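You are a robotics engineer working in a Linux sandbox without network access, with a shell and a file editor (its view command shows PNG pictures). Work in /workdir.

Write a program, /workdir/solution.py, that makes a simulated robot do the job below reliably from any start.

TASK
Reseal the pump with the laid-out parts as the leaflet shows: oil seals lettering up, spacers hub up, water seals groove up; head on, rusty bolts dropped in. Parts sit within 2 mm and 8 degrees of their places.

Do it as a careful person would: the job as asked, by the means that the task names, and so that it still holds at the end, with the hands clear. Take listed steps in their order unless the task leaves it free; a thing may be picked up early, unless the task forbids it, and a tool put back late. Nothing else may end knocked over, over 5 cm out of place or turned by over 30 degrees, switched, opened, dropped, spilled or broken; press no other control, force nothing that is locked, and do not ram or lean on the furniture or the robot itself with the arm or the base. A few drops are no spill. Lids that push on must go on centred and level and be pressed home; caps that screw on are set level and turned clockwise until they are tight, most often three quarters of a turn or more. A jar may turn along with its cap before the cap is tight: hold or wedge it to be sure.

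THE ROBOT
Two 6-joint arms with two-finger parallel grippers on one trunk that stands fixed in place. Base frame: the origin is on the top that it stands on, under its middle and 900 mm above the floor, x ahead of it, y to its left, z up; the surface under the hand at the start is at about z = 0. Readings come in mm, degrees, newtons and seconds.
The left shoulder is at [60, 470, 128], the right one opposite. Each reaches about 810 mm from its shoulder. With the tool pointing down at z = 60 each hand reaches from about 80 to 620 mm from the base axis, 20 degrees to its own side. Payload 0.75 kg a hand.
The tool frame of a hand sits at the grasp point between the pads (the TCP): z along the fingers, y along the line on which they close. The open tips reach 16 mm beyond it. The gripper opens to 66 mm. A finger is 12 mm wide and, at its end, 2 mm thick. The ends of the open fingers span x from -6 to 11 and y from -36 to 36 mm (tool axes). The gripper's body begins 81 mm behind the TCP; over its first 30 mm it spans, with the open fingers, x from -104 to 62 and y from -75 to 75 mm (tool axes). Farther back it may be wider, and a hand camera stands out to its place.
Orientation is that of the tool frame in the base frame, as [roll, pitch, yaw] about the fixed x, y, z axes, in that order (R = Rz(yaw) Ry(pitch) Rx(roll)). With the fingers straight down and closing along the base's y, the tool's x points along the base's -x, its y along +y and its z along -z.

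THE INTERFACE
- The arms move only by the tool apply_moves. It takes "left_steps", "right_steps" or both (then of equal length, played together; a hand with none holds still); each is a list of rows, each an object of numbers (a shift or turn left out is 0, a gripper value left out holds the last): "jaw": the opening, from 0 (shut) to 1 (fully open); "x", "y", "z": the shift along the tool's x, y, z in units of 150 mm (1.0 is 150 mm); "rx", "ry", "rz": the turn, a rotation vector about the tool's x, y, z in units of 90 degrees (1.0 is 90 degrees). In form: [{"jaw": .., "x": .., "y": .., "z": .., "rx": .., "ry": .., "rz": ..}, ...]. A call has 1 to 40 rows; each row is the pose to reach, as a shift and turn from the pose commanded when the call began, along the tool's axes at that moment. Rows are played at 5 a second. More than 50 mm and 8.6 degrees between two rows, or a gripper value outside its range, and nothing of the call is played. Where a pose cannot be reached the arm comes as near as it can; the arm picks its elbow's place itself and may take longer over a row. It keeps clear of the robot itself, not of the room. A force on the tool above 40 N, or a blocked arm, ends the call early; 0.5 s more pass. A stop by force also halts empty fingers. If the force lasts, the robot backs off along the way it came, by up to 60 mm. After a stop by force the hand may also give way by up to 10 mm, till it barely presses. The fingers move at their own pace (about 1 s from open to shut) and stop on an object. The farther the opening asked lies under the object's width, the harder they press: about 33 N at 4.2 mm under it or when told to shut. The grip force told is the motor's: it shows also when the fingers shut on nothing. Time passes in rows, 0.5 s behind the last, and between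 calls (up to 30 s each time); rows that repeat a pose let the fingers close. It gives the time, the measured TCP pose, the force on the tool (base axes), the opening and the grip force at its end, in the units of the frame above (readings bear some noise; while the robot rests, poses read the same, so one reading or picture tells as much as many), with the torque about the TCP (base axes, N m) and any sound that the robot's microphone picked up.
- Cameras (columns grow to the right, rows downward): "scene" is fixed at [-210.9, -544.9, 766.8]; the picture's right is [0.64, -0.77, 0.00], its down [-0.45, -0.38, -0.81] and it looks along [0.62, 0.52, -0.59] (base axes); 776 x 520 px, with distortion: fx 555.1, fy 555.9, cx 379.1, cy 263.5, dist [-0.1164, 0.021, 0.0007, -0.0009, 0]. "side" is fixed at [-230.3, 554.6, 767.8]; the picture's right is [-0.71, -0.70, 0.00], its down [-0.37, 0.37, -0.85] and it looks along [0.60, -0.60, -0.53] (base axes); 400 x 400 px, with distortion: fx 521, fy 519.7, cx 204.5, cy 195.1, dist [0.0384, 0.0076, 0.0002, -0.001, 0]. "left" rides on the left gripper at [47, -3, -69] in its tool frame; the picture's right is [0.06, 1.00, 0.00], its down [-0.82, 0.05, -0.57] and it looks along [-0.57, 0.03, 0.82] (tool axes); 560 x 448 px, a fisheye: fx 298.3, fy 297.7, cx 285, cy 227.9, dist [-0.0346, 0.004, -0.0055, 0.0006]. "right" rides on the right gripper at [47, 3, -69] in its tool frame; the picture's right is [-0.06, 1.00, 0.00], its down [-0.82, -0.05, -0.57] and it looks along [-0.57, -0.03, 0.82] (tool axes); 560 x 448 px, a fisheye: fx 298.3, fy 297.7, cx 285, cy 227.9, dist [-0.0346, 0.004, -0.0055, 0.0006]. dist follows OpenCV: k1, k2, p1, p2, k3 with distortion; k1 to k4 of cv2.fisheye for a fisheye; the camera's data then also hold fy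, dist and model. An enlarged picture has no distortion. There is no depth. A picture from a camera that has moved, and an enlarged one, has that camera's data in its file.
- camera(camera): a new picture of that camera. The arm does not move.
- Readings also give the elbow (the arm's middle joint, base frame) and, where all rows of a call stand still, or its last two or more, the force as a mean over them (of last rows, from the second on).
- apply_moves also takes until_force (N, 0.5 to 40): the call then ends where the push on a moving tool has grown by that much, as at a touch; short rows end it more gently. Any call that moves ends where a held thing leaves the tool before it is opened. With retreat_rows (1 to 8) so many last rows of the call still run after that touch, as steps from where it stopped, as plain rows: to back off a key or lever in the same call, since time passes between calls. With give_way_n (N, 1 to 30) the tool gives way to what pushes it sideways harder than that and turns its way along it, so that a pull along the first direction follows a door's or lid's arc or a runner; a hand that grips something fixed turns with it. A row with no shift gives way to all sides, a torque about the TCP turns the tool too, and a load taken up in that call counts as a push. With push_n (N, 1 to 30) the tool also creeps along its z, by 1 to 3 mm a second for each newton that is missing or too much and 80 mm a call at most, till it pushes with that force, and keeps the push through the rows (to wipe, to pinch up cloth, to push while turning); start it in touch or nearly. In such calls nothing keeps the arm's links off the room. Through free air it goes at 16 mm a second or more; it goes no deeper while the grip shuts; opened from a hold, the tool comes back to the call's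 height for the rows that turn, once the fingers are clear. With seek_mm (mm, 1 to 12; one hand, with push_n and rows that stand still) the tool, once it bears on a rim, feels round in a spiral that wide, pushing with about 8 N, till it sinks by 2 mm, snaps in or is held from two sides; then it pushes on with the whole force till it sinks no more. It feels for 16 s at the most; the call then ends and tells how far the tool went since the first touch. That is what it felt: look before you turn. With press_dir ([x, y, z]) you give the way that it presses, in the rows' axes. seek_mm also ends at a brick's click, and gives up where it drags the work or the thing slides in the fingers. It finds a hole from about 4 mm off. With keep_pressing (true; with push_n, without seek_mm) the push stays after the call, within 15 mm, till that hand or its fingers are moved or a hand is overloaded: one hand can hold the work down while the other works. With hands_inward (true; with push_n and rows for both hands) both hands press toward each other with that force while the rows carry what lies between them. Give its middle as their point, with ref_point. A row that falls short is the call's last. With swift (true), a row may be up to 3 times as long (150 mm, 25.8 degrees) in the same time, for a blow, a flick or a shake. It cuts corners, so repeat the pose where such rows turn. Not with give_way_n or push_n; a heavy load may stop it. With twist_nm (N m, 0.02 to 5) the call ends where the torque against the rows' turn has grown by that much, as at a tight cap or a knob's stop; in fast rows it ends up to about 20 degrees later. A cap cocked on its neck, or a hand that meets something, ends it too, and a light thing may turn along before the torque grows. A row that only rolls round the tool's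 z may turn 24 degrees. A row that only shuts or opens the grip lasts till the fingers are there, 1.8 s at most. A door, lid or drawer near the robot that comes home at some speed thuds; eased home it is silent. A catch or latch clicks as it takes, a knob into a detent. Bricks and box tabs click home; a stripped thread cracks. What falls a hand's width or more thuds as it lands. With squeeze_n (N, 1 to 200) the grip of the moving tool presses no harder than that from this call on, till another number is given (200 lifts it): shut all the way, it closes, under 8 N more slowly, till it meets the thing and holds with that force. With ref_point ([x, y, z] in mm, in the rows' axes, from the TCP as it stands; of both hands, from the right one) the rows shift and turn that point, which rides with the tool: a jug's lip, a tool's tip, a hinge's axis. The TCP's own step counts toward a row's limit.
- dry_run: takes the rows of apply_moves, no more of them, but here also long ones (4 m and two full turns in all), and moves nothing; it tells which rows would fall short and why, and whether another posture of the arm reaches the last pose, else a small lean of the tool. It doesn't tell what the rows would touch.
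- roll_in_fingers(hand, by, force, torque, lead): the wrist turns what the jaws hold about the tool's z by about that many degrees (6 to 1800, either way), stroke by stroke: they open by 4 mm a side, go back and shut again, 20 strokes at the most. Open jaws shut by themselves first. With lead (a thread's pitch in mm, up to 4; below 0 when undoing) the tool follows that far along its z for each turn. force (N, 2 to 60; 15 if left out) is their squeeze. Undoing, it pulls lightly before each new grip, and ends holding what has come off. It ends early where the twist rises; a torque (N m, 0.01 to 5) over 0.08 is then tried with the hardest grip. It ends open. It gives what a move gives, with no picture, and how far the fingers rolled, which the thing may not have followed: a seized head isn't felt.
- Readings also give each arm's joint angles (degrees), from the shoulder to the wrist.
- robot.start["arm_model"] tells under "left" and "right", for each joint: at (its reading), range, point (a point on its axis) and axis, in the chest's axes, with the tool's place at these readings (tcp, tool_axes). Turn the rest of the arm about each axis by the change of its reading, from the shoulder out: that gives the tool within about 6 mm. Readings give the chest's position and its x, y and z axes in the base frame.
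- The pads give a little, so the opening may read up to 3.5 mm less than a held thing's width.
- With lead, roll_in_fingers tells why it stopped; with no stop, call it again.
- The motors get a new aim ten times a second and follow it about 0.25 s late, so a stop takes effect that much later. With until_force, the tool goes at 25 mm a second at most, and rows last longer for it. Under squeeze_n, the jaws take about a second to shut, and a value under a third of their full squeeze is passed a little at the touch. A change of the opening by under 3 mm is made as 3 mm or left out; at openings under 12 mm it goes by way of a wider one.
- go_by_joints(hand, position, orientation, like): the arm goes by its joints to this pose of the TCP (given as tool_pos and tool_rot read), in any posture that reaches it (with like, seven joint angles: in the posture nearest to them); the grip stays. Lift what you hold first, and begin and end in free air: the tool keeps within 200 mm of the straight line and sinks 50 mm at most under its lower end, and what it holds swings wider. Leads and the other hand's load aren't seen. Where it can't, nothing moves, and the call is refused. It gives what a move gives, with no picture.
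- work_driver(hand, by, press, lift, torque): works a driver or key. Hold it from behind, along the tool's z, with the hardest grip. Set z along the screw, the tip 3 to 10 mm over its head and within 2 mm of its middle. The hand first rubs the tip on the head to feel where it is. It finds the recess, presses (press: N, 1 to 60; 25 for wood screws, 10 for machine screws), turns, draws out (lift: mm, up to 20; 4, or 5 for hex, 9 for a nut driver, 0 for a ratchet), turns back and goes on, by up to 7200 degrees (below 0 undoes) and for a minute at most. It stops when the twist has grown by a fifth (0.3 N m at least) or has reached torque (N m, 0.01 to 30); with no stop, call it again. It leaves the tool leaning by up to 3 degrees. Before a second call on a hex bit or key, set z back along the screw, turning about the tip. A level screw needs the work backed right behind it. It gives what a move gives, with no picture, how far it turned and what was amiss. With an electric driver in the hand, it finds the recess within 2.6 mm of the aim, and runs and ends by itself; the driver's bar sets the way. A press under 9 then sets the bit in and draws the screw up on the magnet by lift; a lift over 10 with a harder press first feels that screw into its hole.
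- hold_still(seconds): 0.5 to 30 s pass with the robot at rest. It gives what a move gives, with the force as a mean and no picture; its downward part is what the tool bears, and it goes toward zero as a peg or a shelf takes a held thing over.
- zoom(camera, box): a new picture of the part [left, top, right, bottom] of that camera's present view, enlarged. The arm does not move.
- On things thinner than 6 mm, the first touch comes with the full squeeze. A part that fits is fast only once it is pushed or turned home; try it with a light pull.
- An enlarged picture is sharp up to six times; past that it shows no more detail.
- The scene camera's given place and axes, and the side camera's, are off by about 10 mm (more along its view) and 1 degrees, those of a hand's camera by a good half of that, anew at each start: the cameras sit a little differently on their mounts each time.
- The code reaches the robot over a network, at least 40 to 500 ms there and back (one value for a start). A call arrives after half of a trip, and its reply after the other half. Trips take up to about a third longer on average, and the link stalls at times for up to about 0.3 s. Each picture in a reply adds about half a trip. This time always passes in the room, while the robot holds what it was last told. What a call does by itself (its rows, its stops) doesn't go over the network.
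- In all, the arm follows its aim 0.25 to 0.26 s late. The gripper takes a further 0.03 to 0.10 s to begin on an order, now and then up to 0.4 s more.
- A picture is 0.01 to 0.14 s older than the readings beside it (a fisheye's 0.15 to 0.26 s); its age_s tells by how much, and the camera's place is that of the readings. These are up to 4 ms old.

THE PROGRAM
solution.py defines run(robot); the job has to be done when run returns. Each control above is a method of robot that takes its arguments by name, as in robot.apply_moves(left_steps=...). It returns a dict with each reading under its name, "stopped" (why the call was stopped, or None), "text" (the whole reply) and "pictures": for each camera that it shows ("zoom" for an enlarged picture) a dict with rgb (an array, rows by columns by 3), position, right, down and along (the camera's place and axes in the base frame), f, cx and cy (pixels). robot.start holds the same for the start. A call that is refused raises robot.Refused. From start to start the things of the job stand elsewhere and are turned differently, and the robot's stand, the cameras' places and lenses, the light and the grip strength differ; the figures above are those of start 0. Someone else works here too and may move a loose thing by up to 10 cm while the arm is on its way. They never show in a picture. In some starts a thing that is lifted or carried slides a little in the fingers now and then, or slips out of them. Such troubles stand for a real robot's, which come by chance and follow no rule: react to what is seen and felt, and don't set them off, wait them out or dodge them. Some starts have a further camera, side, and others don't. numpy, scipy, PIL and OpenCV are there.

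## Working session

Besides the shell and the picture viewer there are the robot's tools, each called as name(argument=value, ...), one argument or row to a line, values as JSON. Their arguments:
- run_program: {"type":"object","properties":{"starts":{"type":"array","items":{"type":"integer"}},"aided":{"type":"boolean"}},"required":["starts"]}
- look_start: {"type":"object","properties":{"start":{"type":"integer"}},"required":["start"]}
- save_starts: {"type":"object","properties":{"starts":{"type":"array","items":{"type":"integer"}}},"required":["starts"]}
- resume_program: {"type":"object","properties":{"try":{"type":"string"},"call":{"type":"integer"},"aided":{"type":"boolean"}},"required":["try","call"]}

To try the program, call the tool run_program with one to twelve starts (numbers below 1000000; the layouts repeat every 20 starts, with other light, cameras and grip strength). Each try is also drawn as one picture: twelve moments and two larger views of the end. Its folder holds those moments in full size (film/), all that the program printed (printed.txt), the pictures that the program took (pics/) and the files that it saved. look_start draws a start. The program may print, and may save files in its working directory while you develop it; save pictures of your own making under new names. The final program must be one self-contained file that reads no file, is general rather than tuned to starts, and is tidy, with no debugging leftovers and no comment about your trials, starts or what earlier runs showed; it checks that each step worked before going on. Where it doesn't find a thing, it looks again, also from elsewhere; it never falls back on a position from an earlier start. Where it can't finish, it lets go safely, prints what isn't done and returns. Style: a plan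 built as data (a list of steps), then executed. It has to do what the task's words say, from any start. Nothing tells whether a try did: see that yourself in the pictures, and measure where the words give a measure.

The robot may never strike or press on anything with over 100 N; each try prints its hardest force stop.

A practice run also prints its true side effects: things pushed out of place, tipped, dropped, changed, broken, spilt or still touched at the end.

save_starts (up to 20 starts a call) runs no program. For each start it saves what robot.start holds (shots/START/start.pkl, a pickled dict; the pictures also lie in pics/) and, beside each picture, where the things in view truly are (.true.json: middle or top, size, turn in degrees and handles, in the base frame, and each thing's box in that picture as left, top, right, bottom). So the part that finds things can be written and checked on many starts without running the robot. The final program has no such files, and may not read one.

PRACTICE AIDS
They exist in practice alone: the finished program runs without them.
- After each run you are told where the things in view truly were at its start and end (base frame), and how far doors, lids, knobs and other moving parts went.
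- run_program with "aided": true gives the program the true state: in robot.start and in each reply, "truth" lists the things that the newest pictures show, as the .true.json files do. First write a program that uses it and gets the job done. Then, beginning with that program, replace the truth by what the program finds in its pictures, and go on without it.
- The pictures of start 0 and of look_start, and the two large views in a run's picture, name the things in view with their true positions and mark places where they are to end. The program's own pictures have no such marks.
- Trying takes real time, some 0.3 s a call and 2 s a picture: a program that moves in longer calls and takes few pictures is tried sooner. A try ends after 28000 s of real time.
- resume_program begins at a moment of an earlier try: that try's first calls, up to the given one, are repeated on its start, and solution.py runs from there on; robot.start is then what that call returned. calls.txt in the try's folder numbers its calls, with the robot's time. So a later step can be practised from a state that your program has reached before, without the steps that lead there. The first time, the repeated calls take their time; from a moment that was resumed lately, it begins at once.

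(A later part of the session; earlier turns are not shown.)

```bash
cd /workdir; ls; wc -l dev/src/*.py dev/*.py; cat dev/src/a_core.py
```

```text
dev
mont.py
pics
runs
shots
solution.py
start0
   635 dev/src/a_core.py
   183 dev/src/b_edges.py
   135 dev/src/c_parts.py
   114 dev/src/d_map.py
   120 dev/src/e_see.py
   108 dev/src/f_bench.py
   183 dev/src/g_stock.py
   137 dev/src/h_handle.py
    82 dev/src/i_rings.py
     9 dev/src/z_plan.py
    64 dev/ba.py
   114 dev/devlib.py
    58 dev/exp1.py
    51 dev/exp2.py
    52 dev/exp3.py
    45 dev/exp3b.py
    57 dev/exp4.py
    40 dev/exp4b.py
    12 dev/exp5.py
    12 dev/exp6.py
    51 dev/exp7.py
    21 dev/fitshape.py
    12 dev/fr.py
    42 dev/gauge.py
    45 dev/geo.py
    45 dev/kfit.py
    21 dev/kin.py
    37 dev/lib0.py
    16 dev/mapdev.py
   170 dev/old_edges.py
    15 dev/pics.py
    25 dev/t_insp.py
    13 dev/t_map.py
  2724 total
import math
from functools import partial

import cv2
import numpy as np
from scipy import ndimage
from scipy.spatial.transform import Rotation

UP = np.array([0.0, 0.0, 1.0])
EX, EY = np.eye(3)[:2]
HANDS = ("left", "right")


class Failed(Exception):
    """A step could not be done."""


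# ---------------------------------------------------------------- geometry

def vec(*values):
    return np.array(values, float)


def norm(v):
    return float(np.linalg.norm(v))


def unit(v):
    v = np.asarray(v, float)
    return v / (np.linalg.norm(v, axis=-1, keepdims=True) + 1e-12)


def turn(rotvec):
    """Rotation matrix of a rotation vector in degrees."""
    return cv2.Rodrigues(np.radians(np.asarray(rotvec, float)))[0]


def turn_of(rot):
    return np.degrees(Rotation.from_matrix(rot).as_rotvec())


def rot_y(deg):
    c, s = math.cos(math.radians(deg)), math.sin(math.radians(deg))
    return np.array([[c, 0, s], [0, 1, 0], [-s, 0, c]])


def rot_z(deg):
    c, s = math.cos(math.radians(deg)), math.sin(math.radians(deg))
    return np.array([[c, -s, 0], [s, c, 0], [0, 0, 1]])


def swing(a, b):
    """The least rotation that takes direction a to direction b."""
    axis = np.cross(unit(a), unit(b))
    return turn(unit(axis) * math.degrees(math.atan2(norm(axis), unit(a) @ unit(b))))


def angle_between(a, b):
    return math.degrees(math.acos(np.clip(unit(a) @ unit(b), -1, 1)))


def heading(v):
    return math.degrees(math.atan2(v[1], v[0]))


def wrap(deg):
    return (deg + 180) % 360 - 180


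def nearest_rotation(m):
    u, _, vt = np.linalg.svd(m)
    return u @ vt


def attitude(yaw, lean=0.0):
    """Fingers down, the camera looking toward yaw; a positive lean raises the camera."""
    return rot_z(yaw) @ rot_y(180 + lean)


class Pose:
    """A rigid transform."""

    def __init__(self, p, rot):
        self.p, self.rot = np.asarray(p, float), np.asarray(rot, float)

    def __matmul__(self, other):
        return Pose(self.p + self.rot @ other.p, self.rot @ other.rot)

    def __call__(self, points):
        return np.asarray(points, float) @ self.rot.T + self.p

    def inv(self):
        return Pose(-self.rot.T @ self.p, self.rot.T)

    def shifted(self, d):
        return Pose(self.p + d, self.rot)

    def toward(self, other, part):
        w = turn_of(self.rot.T @ other.rot)
        return Pose(self.p + part * (other.p - self.p), self.rot @ turn(part * w))


def pose_at(point, in_tool, rot):
    """The tool pose of this rotation that brings a point of the tool to a place."""
    return Pose(point - rot @ in_tool, rot)


class Kinematics:
    """An arm with a spherical wrist, its lengths taken from the robot's arm model."""

    JOINTS = [0, 1, 3, 4, 5, 6]

    def __init__(self, model, chest):
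        axes = unit(np.array(model["axis"])[self.JOINTS])
        points = np.array(model["point"])[self.JOINTS] + chest
        link = Pose(np.zeros(3), np.eye(3))
        zero_axes, zero_points = [], []
        for axis, point, at in zip(axes, points, np.array(model["at"])[self.JOINTS]):
            zero_axes.append(link.rot @ axis)
            zero_points.append(link(point))
            back = turn(-at * axis)
            link = link @ Pose(point - back @ point, back)
        self.sign = np.round(np.sum(zero_axes, axis=1))
        self.range = np.array(model["range"])[self.JOINTS]
        self.shoulder = zero_points[1]
        upper = zero_points[2] - self.shoulder
        self.upper = norm(upper)
        self.crank = math.degrees(math.atan2(upper[0], upper[2]))
        self.fore = norm(zero_points[4] - zero_points[2])
        self.hand = norm(link(np.array(model["tcp"]) + chest) - zero_points[4])

    def frames(self, q):
        """The elbow, the wrist and the tool's pose."""
        t = q * self.sign
        base = rot_z(t[0])
        elbow = self.shoulder + self.upper * (base @ rot_y(t[1] + self.crank))[:, 2]
        fore = base @ rot_y(t[1] + t[2])
        wrist = elbow + self.fore * fore[:, 2]
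        rot = fore @ rot_z(t[3]) @ rot_y(t[4]) @ rot_z(t[5])
        return elbow, wrist, Pose(wrist + self.hand * rot[:, 2], rot)

    def forward(self, q):
        return self.frames(q)[2]

    def inverse(self, pose, near=None):
        """Joint angles with the wrist bent down (or nearest to `near`); None out of reach."""
        w = pose.p - self.hand * pose.rot[:, 2] - self.shoulder
        bend = (w @ w - self.upper ** 2 - self.fore ** 2) / (2 * self.upper * self.fore)
        if abs(bend) > 1:
            if near is None:
                return None
            bend = np.sign(bend)
        bend = math.acos(bend)
        rise = math.atan2(math.hypot(w[0], w[1]), w[2]) - math.atan2(
            self.fore * math.sin(bend), self.upper + self.fore * math.cos(bend))
        t = [heading(w), math.degrees(rise) - self.crank, math.degrees(bend) + self.crank]
        m = (rot_z(t[0]) @ rot_y(t[1] + t[2])).T @ pose.rot
        t += [heading(m[:, 2]), math.degrees(math.acos(np.clip(m[2, 2], -1, 1))),
              heading((-m[2, 0], m[2, 1]))]
        q = np.array(t) * self.sign
        if near is None:
            return q
        other = q * [1, 1, 1, 1, -1, 1] + [0, 0, 0, 180, 0, 180]
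        options = [near + wrap(o - near) for o in (q, other)]
        return min(options, key=lambda o: np.abs(o - near).sum())

    def jacobian(self, q, in_tool):
        """Shift of a point of the tool (mm) and the tool's turn, per degree of each joint."""
        here = self.forward(q)
        columns = []
        for d in np.eye(6) * 0.01:
            there = self.forward(q + d)
            spin = there.rot @ here.rot.T
            columns.append(np.r_[there(in_tool) - here(in_tool),
                                 np.degrees([spin[2, 1], spin[0, 2], spin[1, 0]])] * 100)
        return np.array(columns).T


# ---------------------------------------------------------------- pictures

class Picture:
    """A hand camera's picture; its pose follows the arm's present calibration."""

    def __init__(self, data, arm):
        self.rgb = np.ascontiguousarray(data["rgb"])
        self.height, self.width = self.rgb.shape[:2]
        self.focal = vec(data["f"], data.get("fy", data["f"]))
        self.centre = vec(data["cx"], data["cy"])
        self.dist = np.array(data["dist"], float) if data.get("model") == "fisheye" else None
        axes = np.array([data["right"], data["down"], data["along"]], float).T
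        self.given = Pose(data["position"], nearest_rotation(axes))
        self.arm, self.jaw, self.tool_read = arm, arm.jaw, arm.read_pose()
        self.locate()

    def locate(self):
        self.q = self.arm.joints_of_camera(self.given, self.tool_read)
        self.tool = self.arm.true_pose(self.q)
        self.camera = self.tool @ self.arm.mount

    def stretch(self, angle):
        k, a = self.dist, angle * angle
        return 1 + a * (k[0] + a * (k[1] + a * (k[2] + a * k[3])))

    def pixels(self, local):
        """Pixels of points given in the camera's frame."""
        if self.dist is None:
            return self.centre + self.focal * local[..., :2] / np.maximum(local[..., 2:], 1e-6)
        r = np.hypot(local[..., 0], local[..., 1]) + 1e-12
        angle = np.minimum(np.arctan2(r, local[..., 2]), 1.25)
        return self.centre + self.focal * local[..., :2] * (angle * self.stretch(angle) / r)[..., None]

    def project(self, points):
        return self.pixels((np.asarray(points, float) - self.camera.p) @ self.camera.rot)

    def rays(self, uv):
        """Directions of pixels in the camera's frame."""
        xy = (np.asarray(uv, float) - self.centre) / self.focal
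        if self.dist is None:
            return unit(np.concatenate([xy, np.ones_like(xy[..., :1])], -1))
        r = np.linalg.norm(xy, axis=-1, keepdims=True) + 1e-12
        angle = r
        for _ in range(8):
            angle = r / self.stretch(np.minimum(angle, 1.25))
        return np.concatenate([xy / r * np.sin(angle), np.cos(angle)], -1)

    def on_level(self, uv, z):
        d = self.rays(uv) @ self.camera.rot.T
        return self.camera.p + d * ((z - self.camera.p[2]) / d[..., 2])[..., None]

    def shows(self, uv, margin=0):
        inside = ((uv[..., 0] >= margin) & (uv[..., 0] <= self.width - 1 - margin)
                  & (uv[..., 1] >= margin) & (uv[..., 1] <= self.height - 1 - margin))
        if self.dist is None:
            return inside
        return inside & (np.linalg.norm((uv - self.centre) / self.focal, axis=-1) < 0.93)

    def sample(self, image, uv):
        """Values of an image of this picture's size at a 2-D array of pixels."""
        uv = uv.astype(np.float32)
        return cv2.remap(image, uv[..., 0], uv[..., 1], cv2.INTER_LINEAR,
                         borderMode=cv2.BORDER_REPLICATE)

    def gray(self):
        return cv2.cvtColor(self.rgb.astype(np.float32), cv2.COLOR_RGB2GRAY)


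# ---------------------------------------------------------------- the arm

OPEN = 66.0
TIP = vec(2.8, 0, 16)  # the middle of the fingers' ends, in the tool's frame
WAIST, SHOULDER, ELBOW, FOREARM, WRIST, ROLL = range(6)
STIFFNESS = vec(0.75, 3.6, 3.8, 1.0, 1.5, 0.5)  # N m a degree


class Arm:
    """One arm: its calibration, its commanded pose and its moves, all in true coordinates."""

    def __init__(self, robot, hand):
        start = robot.start
        self.robot, self.hand, self.side = robot, hand, 1 if hand == "left" else -1
        self.kin = Kinematics(start["arm_model"][hand], np.array(start["chest position"]))
        self.reading = start
        self.q = np.array(start[hand + "_joint angles"])[Kinematics.JOINTS]
        self.note(start)
        self.command, self.load = self.read_pose(), 0.0
        self.offset = np.zeros(6)
        camera = start["pictures"][hand]
        axes = nearest_rotation(np.array([camera["right"], camera["down"], camera["along"]]).T)
        self.given_mount = self.read_pose().inv() @ Pose(camera["position"], axes)
        self.given_bias = np.zeros(3)
        self.mount = self.given_mount
        self.lens = Picture(camera, self)

    def read_pose(self):
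        rot = Rotation.from_euler("xyz", self.reading[self.hand + "_tool_rot"], degrees=True)
        return Pose(self.reading[self.hand + "_tool_pos"], rot.as_matrix())

    def note(self, reading):
        self.reading = reading
        self.jaw = reading[self.hand + "_gripper_width"]
        near = np.array(reading[self.hand + "_joint angles"])[Kinematics.JOINTS]
        self.q = self.kin.inverse(self.read_pose(), near)

    def joints_of_camera(self, given, tool_read):
        pose = given.shifted(-self.given_bias) @ self.given_mount.inv()
        return self.kin.inverse(pose, self.kin.inverse(tool_read, self.q))

    def true_pose(self, q=None):
        return self.kin.forward((self.q if q is None else q) + self.offset)

    def joints(self, pose, near=None):
        """Joint readings at which the tool truly has this pose."""
        q = self.kin.inverse(pose, None if near is None else near + self.offset)
        return None if q is None else q - self.offset

    def margin(self, q):
        """Degrees that this posture keeps from the joints' limits and from singular postures."""
        if q is None:
            return -99.0
        limits = min((q - self.kin.range[:, 0]).min(), (self.kin.range[:, 1] - q).min())
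        return min(limits, q[2] - self.kin.crank - 10, abs(q[4]) - 12)

    def strain(self, q):
        """How ill a posture suits fine work; infinite if it cannot be taken."""
        if self.margin(q) < 3 or q[ELBOW] < 42:
            return math.inf
        return (max(0, 62 - q[ELBOW]) + 0.4 * max(0, abs(q[FOREARM]) - 55) + max(0, 30 - q[WRIST])
                + 0.1 * max(0, abs(q[ROLL]) - 90) + 0.3 * max(0, q[WRIST] - 110))

    def look(self):
        data = self.robot.camera(camera=self.hand)["pictures"][self.hand]
        return self.seen(data)

    def zoom(self, points, margin=0.0):
        """An enlarged picture round these points."""
        points = np.atleast_2d(points)
        camera = self.true_pose() @ self.mount
        uv = self.lens.pixels(camera.inv()(points))
        pad = margin * self.lens.focal[0] / norm(points.mean(0) - camera.p)
        half = min(max((uv.max(0) - uv.min(0)).max() / 2 + pad, 42), 200)
        size = vec(self.lens.width, self.lens.height)
        middle = np.clip((uv.max(0) + uv.min(0)) / 2, half, size - half)
        box = [int(round(v)) for v in np.r_[middle - half, middle + half]]
        return self.seen(self.robot.zoom(camera=self.hand, box=box)["pictures"]["zoom"])

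    def seen(self, data):
        picture = Picture(data, self)
        self.q = picture.q
        return picture

    def play(self, poses, jaws, **options):
        """Send commanded poses as rows, in as few calls as the limits allow; gives why it stopped."""
        queue, last = [], self.command
        for pose, jaw in zip(poses, jaws):
            count = math.ceil(max(norm(pose.p - last.p) / 48, norm(turn_of(last.rot.T @ pose.rot)) / 8, 1))
            queue += [(last.toward(pose, (k + 1) / count), jaw) for k in range(count)]
            last = pose
        stopped = None
        while queue and not stopped:
            rows = []
            for pose, jaw in queue[:40]:
                step = self.command.inv() @ pose
                spin = turn_of(step.rot)
                if norm(spin) > 150:
                    break
                row = dict(zip(("x", "y", "z", "rx", "ry", "rz"),
                               map(float, np.r_[step.p / 150, spin / 90])))
                if jaw is not None:
                    row["jaw"] = float(np.clip(jaw / OPEN, 0, 1))
                rows.append(row)
            self.note(self.robot.apply_moves(**{self.hand + "_steps": rows}, **options))
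            self.command, queue = queue[len(rows) - 1][0], queue[len(rows):]
            stopped = self.reading["stopped"] or ("out of reach" in self.reading["text"] and "out of reach")
        if stopped:
            self.take_command()
        return stopped

    def droop(self, q):
        """How far each joint hangs behind its command by gravity, and trails it by friction."""
        elbow, wrist, tool = self.kin.frames(q)
        t = q * self.kin.sign
        fore = rot_z(t[0]) @ rot_y(t[1] + t[2])
        out = (elbow - self.kin.shoulder) @ rot_z(t[0])[:, 0] / self.kin.upper
        lever = np.cross(UP, tool.rot[:, 2])
        roll, pitch = lever @ fore[:, 2], lever @ (fore @ rot_z(t[3]))[:, 1]
        sag = vec(0, -0.56 - 0.84 * out, -0.48, 0.37 * roll, -0.18 * pitch, 0)
        friction = vec(0.14, 0.5 + 0.48 * abs(out), 0.38, 0.13, 0.16, 0.1)
        if self.load:
            extra = self.load * self.kin.jacobian(q, TIP)[2] * 57.3 / 1000 / STIFFNESS
            sag, friction = sag + extra, friction + 0.3 * np.abs(extra)
        return sag, friction

    def take_command(self):
        """Give an absolute command for the present posture, so that the commanded pose is known."""
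        pose = self.kin.forward(self.q + self.droop(self.q)[0])
        angles = Rotation.from_matrix(pose.rot).as_euler("xyz", degrees=True)
        try:
            self.note(self.robot.go_by_joints(hand=self.hand, position=pose.p.tolist(), orientation=angles.tolist(),
                                              like=self.reading[self.hand + "_joint angles"]))
        except self.robot.Refused:
            pass
        self.command = pose

    def steps(self, start, goal, pace, straight):
        """Joint angles from start to goal, along a line in space or in the joints."""
        a, b = self.kin.forward(start), self.kin.forward(goal)
        count = max(1, math.ceil(norm(b.p - a.p) / pace))
        while True:
            path = [start]
            for k in range(1, count + 1):
                q = start + (goal - start) * k / count
                path.append(self.kin.inverse(a.toward(b, k / count), q) if straight else q)
            poses = [self.kin.forward(q) for q in path]
            most = max(max(norm(v.p - u.p) / pace, norm(turn_of(u.rot.T @ v.rot)) / 5)
                       for u, v in zip(poses, poses[1:]))
            if most <= 1.001:
                return path[1:]
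            count = math.ceil(count * most)

    def follow(self, legs, jaw=None, rest=1, **options):
        """Go through legs of (joint angles, mm a row, straight), leading each joint by its friction."""
        path, commands = [self.q], []
        for goal, pace, straight in legs:
            path += self.steps(path[-1], goal, pace, straight)
        for before, q in zip(path, path[1:]):
            sag, friction = self.droop(q)
            commands.append(self.kin.forward(q + sag + friction * np.clip((q - before) / 0.03, -1, 1)))
        commands += commands[-1:] * rest
        return self.play(commands, [jaw] * len(commands), **options)

    def move(self, *poses, pace=25.0, **options):
        """Go in straight lines through true poses."""
        legs, q = [], self.q
        for pose in poses:
            q = self.joints(pose, q)
            legs.append((q, pace, True))
        return self.follow(legs, **options)

    def route(self, goal, height, pace=35.0):
        """Legs that rise, swing over at this height of the fingertips, and come down to a true pose."""
        legs = []
        for pose, near in ((self.true_pose(), self.q), (goal, None)):
            rise = max(0.0, height - pose(TIP)[2])
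            while rise > 5 and self.margin(self.joints(pose.shifted(rise * UP))) < 0:
                rise -= 5
            legs.append((self.joints(pose.shifted(rise * UP), near), pace, near is not None))
        return legs + [(self.joints(goal), pace * 0.6, True)]

    def travel(self, goal, height, **options):
        return self.follow(self.route(goal, height), **options)

    def grip(self, width, **options):
        rest = self.kin.forward(self.q + self.droop(self.q)[0])
        return self.play([rest] * 3, [None, width, width], **options)

    def lacking(self, point, target):
        """Turns of shoulder, forearm and wrist that bring a point of the tool to a target, and their mm."""
        joints, turns = [SHOULDER, FOREARM, WRIST], np.zeros(6)
        slopes = self.kin.jacobian(self.q + self.offset, point)[:3]
        for _ in range(2):
            turns[joints] += np.linalg.solve(slopes[:, joints], target - self.true_pose(self.q + turns)(point))
        return turns, turns * np.linalg.norm(slopes, axis=0), slopes

    def above(self, pose, height):
        """Joint angles from which the shoulder alone lowers the tool by this height to a pose."""
        q = self.joints(pose, self.q)
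        q[SHOULDER] += height / self.kin.jacobian(q, TIP)[2, SHOULDER]
        return q

    def align(self, point, target, within, tries=14):
        """Aim the wrist so that the shoulder alone will lower a point of the tool onto a target.

        The joints stick and slip, so each try backs off by a degree and lands anew.
        """
        for _ in range(tries):
            turns, miss, slopes = self.lacking(point, target)
            if math.hypot(miss[FOREARM], miss[WRIST]) < within:
                return True
            wanted = np.isin(np.arange(6), (FOREARM, WRIST)) & (np.abs(miss) > 0.6 * within)
            goal = self.q + wanted * turns
            back = goal + wanted * np.where(slopes[2] > -0.3, 0.8, -0.8)
            self.follow([(back, 25, False), (goal, 2, False)])
        return False

    def lower(self, point, z, pace=3.0, **options):
        """Bring a point of the tool to a level by the shoulder alone."""
        goal = self.q.copy()
        goal[SHOULDER] += (z - self.true_pose()(point)[2]) / self.kin.jacobian(self.q, point)[2, SHOULDER]
        return self.follow([(goal, pace, False)], **options)


# ---------------------------------------------------------------- self-calibration

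def skew(v):
    return np.cross(np.eye(3), v[..., None, :])


def find_features(picture):
    gray = (255 * (picture.gray() / 255) ** 0.6).astype(np.uint8)
    gray = cv2.resize(gray, None, fx=2, fy=2, interpolation=cv2.INTER_CUBIC)
    sift = cv2.SIFT_create(nfeatures=1500, contrastThreshold=0.012)
    keys, codes = sift.detectAndCompute(gray, cv2.resize(picture.arm.open_view, None, fx=2, fy=2))
    uv = (np.array([k.pt for k in keys]) + 0.25) / 2 - 0.5
    return picture.rays(uv), np.sqrt(codes / codes.sum(1, keepdims=True))


def feature_tracks(pictures):
    """Lists of (picture index, ray) that show one and the same spot of the room."""
    features = [find_features(p) for p in pictures]
    parent = {}

    def root(key):
        while parent.setdefault(key, key) != key:
            key = parent[key]
        return key

    for i, (rays_i, codes_i) in enumerate(features):
        for j, (rays_j, codes_j) in enumerate(features[:i]):
            likeness = codes_i @ codes_j.T
            best = likeness.argmax(1)
            top = np.sqrt(np.maximum(1 - np.partition(likeness, -2, axis=1)[:, -2:], 0))
            a = np.flatnonzero(top[:, 1] < 0.78 * top[:, 0])
            b = best[a]
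            one, two = pictures[i].camera, pictures[j].camera
            plane = unit(np.cross(two.p - one.p, rays_i[a] @ one.rot.T))
            fits = np.abs(np.sum(plane * (rays_j[b] @ two.rot.T), 1)) < 0.22
            a, b = a[fits], b[fits]
            if len(a) < 14:
                continue
            _, inlier = cv2.findEssentialMat(
                rays_i[a, :2] / rays_i[a, 2:], rays_j[b, :2] / rays_j[b, 2:], np.eye(3),
                cv2.RANSAC, 0.999, 0.003)
            if inlier is not None and inlier.sum() >= 14:
                for k in np.flatnonzero(inlier):
                    parent[root((i, a[k]))] = root((j, b[k]))
    groups = {}
    for key in list(parent):
        groups.setdefault(root(key), []).append(key)
    return [[(i, features[i][0][k]) for i, k in group] for group in groups.values()
            if len(group) >= 3 and len({i for i, _ in group}) == len(group)]


def crossing(origins, directions):
    """The point nearest to some rays, and how well they fix it."""
    across = np.eye(3) - directions[:, :, None] * directions[:, None, :]
    total = across.sum(0) + 1e-9 * np.eye(3)
    return np.linalg.solve(total, np.einsum("nij,nj->i", across, origins)), np.linalg.eigvalsh(total)[0]


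def open_view(pictures):
    """The part of a hand camera's pictures that its own dark fingers leave free."""
    bright = np.percentile([p.gray() for p in pictures], 85, axis=0)
    return cv2.erode(np.uint8(bright > 0.4 * np.percentile(bright, 80)), np.ones((11, 11)))


def fit_given_mount(arm, pictures):
    """How the camera's given place relates to the tool's reading."""
    rots = [p.tool_read.rot.T @ p.given.rot for p in pictures]
    rows = [np.c_[p.tool_read.rot, np.eye(3)] for p in pictures] + [0.2 * np.eye(6)[3:]]
    gaps = [p.given.p - p.tool_read.p for p in pictures] + [np.zeros(3)]
    x = np.linalg.lstsq(np.vstack(rows), np.concatenate(gaps), rcond=None)[0]
    arm.given_mount, arm.given_bias = Pose(x[:3], nearest_rotation(np.mean(rots, 0))), x[3:]
    arm.mount = arm.given_mount


def calibrate(arms, pictures):
    """Bundle adjustment of the joints' zero errors and the cameras' mounts; gives the spots."""
    for arm in arms:
        own = [p for p in pictures if p.arm is arm]
        arm.open_view = open_view(own)
        fit_given_mount(arm, own)
    for picture in pictures:
        picture.locate()
    tracks, spots = [], []
    for track in feature_tracks(pictures):
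        spot, strength = crossing(np.array([pictures[i].camera.p for i, _ in track]),
                                  np.array([pictures[i].camera.rot @ ray for i, ray in track]))
        if strength > 0.02:
            tracks.append(track)
            spots.append(spot)
    if len(tracks) < 60:
        raise Failed("too few features to calibrate the hand cameras")
    spots = np.array(spots)
    view = np.array([i for track in tracks for i, _ in track])
    spot = np.array([k for k, track in enumerate(tracks) for _ in track])
    ray = np.array([r for track in tracks for _, r in track])
    spread = np.r_[np.tile([2, 2, 2, 6, 2, 2, 6, 6, 8, 0.5, 0.5, 0.5], len(arms)),
                   np.tile([0.2, 0.2, 0.2, 0.03, 0.03, 0.03], len(pictures))]
    x = np.zeros(len(spread))
    first = 12 * len(arms)
    for scale in (30, 20, 10, 10, 5, 5, 3, 2, 1.5, 1, 1, 0.7, 0.7, 0.5, 0.5, 0.5, 0.5, 0.5):
        places, rots = [], []
        slopes = np.zeros((len(pictures), 6, len(x)))
        for i, picture in enumerate(pictures):
            k, arm, own = 12 * arms.index(picture.arm), picture.arm, slice(first + 6 * i, first + 6 * i + 6)
            places.append(picture.camera.p + x[own][:3])
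            rots.append(turn(x[own][3:]) @ picture.camera.rot)
            slopes[i, :, k:k + 6] = arm.kin.jacobian(picture.q + arm.offset, arm.mount.p)
            slopes[i, :3, k + 6:k + 9] = slopes[i, 3:, k + 9:k + 12] = picture.tool.rot
            slopes[i, :, own] = np.eye(6)
        to_spot = spots[spot] - np.array(places)[view]
        d, seen = unit(to_spot), np.einsum("nij,nj->ni", np.array(rots)[view], ray)
        error = 300 * (d - seen)
        miss = np.linalg.norm(error, axis=1)
        weight = 3 / np.sqrt(1 + (miss / scale) ** 2)[:, None, None]
        by_spot = (300 * weight * (np.eye(3) - d[:, :, None] * d[:, None, :])
                   / np.linalg.norm(to_spot, axis=1)[:, None, None])
        by_x = np.concatenate([-by_spot, np.radians(300) * weight * skew(seen)], 2) @ slopes[view]
        error = error[:, :, None] * weight
        own = np.tile(1e-5 * np.eye(3), (len(spots), 1, 1))
        mixed, pull = np.zeros((len(spots), 3, len(x))), np.zeros((len(spots), 3, 1))
        for total, term in ((own, by_spot), (mixed, by_x), (pull, error)):
            np.add.at(total, spot, by_spot.transpose(0, 2, 1) @ term)
        inverse = np.linalg.inv(own)
        flat, shared = by_x.reshape(-1, len(x)), mixed.reshape(-1, len(x))
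        step = np.linalg.solve(
            flat.T @ flat - shared.T @ (inverse @ mixed).reshape(-1, len(x)) + np.diag(spread ** -2),
            shared.T @ (inverse @ pull).ravel() - flat.T @ error.ravel() - x / spread ** 2)
        spots -= (inverse @ (pull + mixed @ step[:, None]))[:, :, 0]
        x += step
        for k, arm in enumerate(arms):
            part = x[12 * k:12 * k + 12]
            arm.offset = part[:6].copy()
            arm.mount = Pose(arm.given_mount.p + part[6:9], turn(part[9:]) @ arm.given_mount.rot)
        for picture in pictures:
            picture.locate()
    if np.median(miss) > 0.8:
        raise Failed("the hand cameras' pictures do not agree")
    good = np.bincount(spot, miss > 1, len(spots)) == 0
    return spots[good]


SURVEY = [  # x, y toward the hand's own side, z, yaw toward that side, lean, sideways lean
    (390, 240, 210, 0, 25, 0),
    (330, 130, 130, 50, 0, 0),
    (260, 120, 200, 20, 20, -15),
    (260, 20, 160, -60, 5, 0),
    (370, 60, 150, -110, -5, -10),
    (420, 20, 140, -45, -15, 0),
    (490, 120, 150, -20, -5, -10),
    (470, 200, 200, -80, 10, -15),
    (400, 200, 240, -130, 15, 10),
    (400, 160, 260, -30, -5, 20),
]


def survey_poses(arm, round_number):
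    dx, dy, dz, dyaw = ((0, 0, 0, 0), (-30, 40, 10, 15), (-15, 70, 25, -20))[round_number % 3]
    for x, y, z, yaw, lean, sideways in SURVEY:
        yield Pose((x + dx, arm.side * (y + dy), z + dz),
                   attitude(arm.side * (yaw + dyaw), lean) @ turn((arm.side * sideways, 0, 0)))


def park(arm):
    arm.travel(Pose((270, arm.side * 420, 240), attitude(-arm.side * 15)), 200)
```

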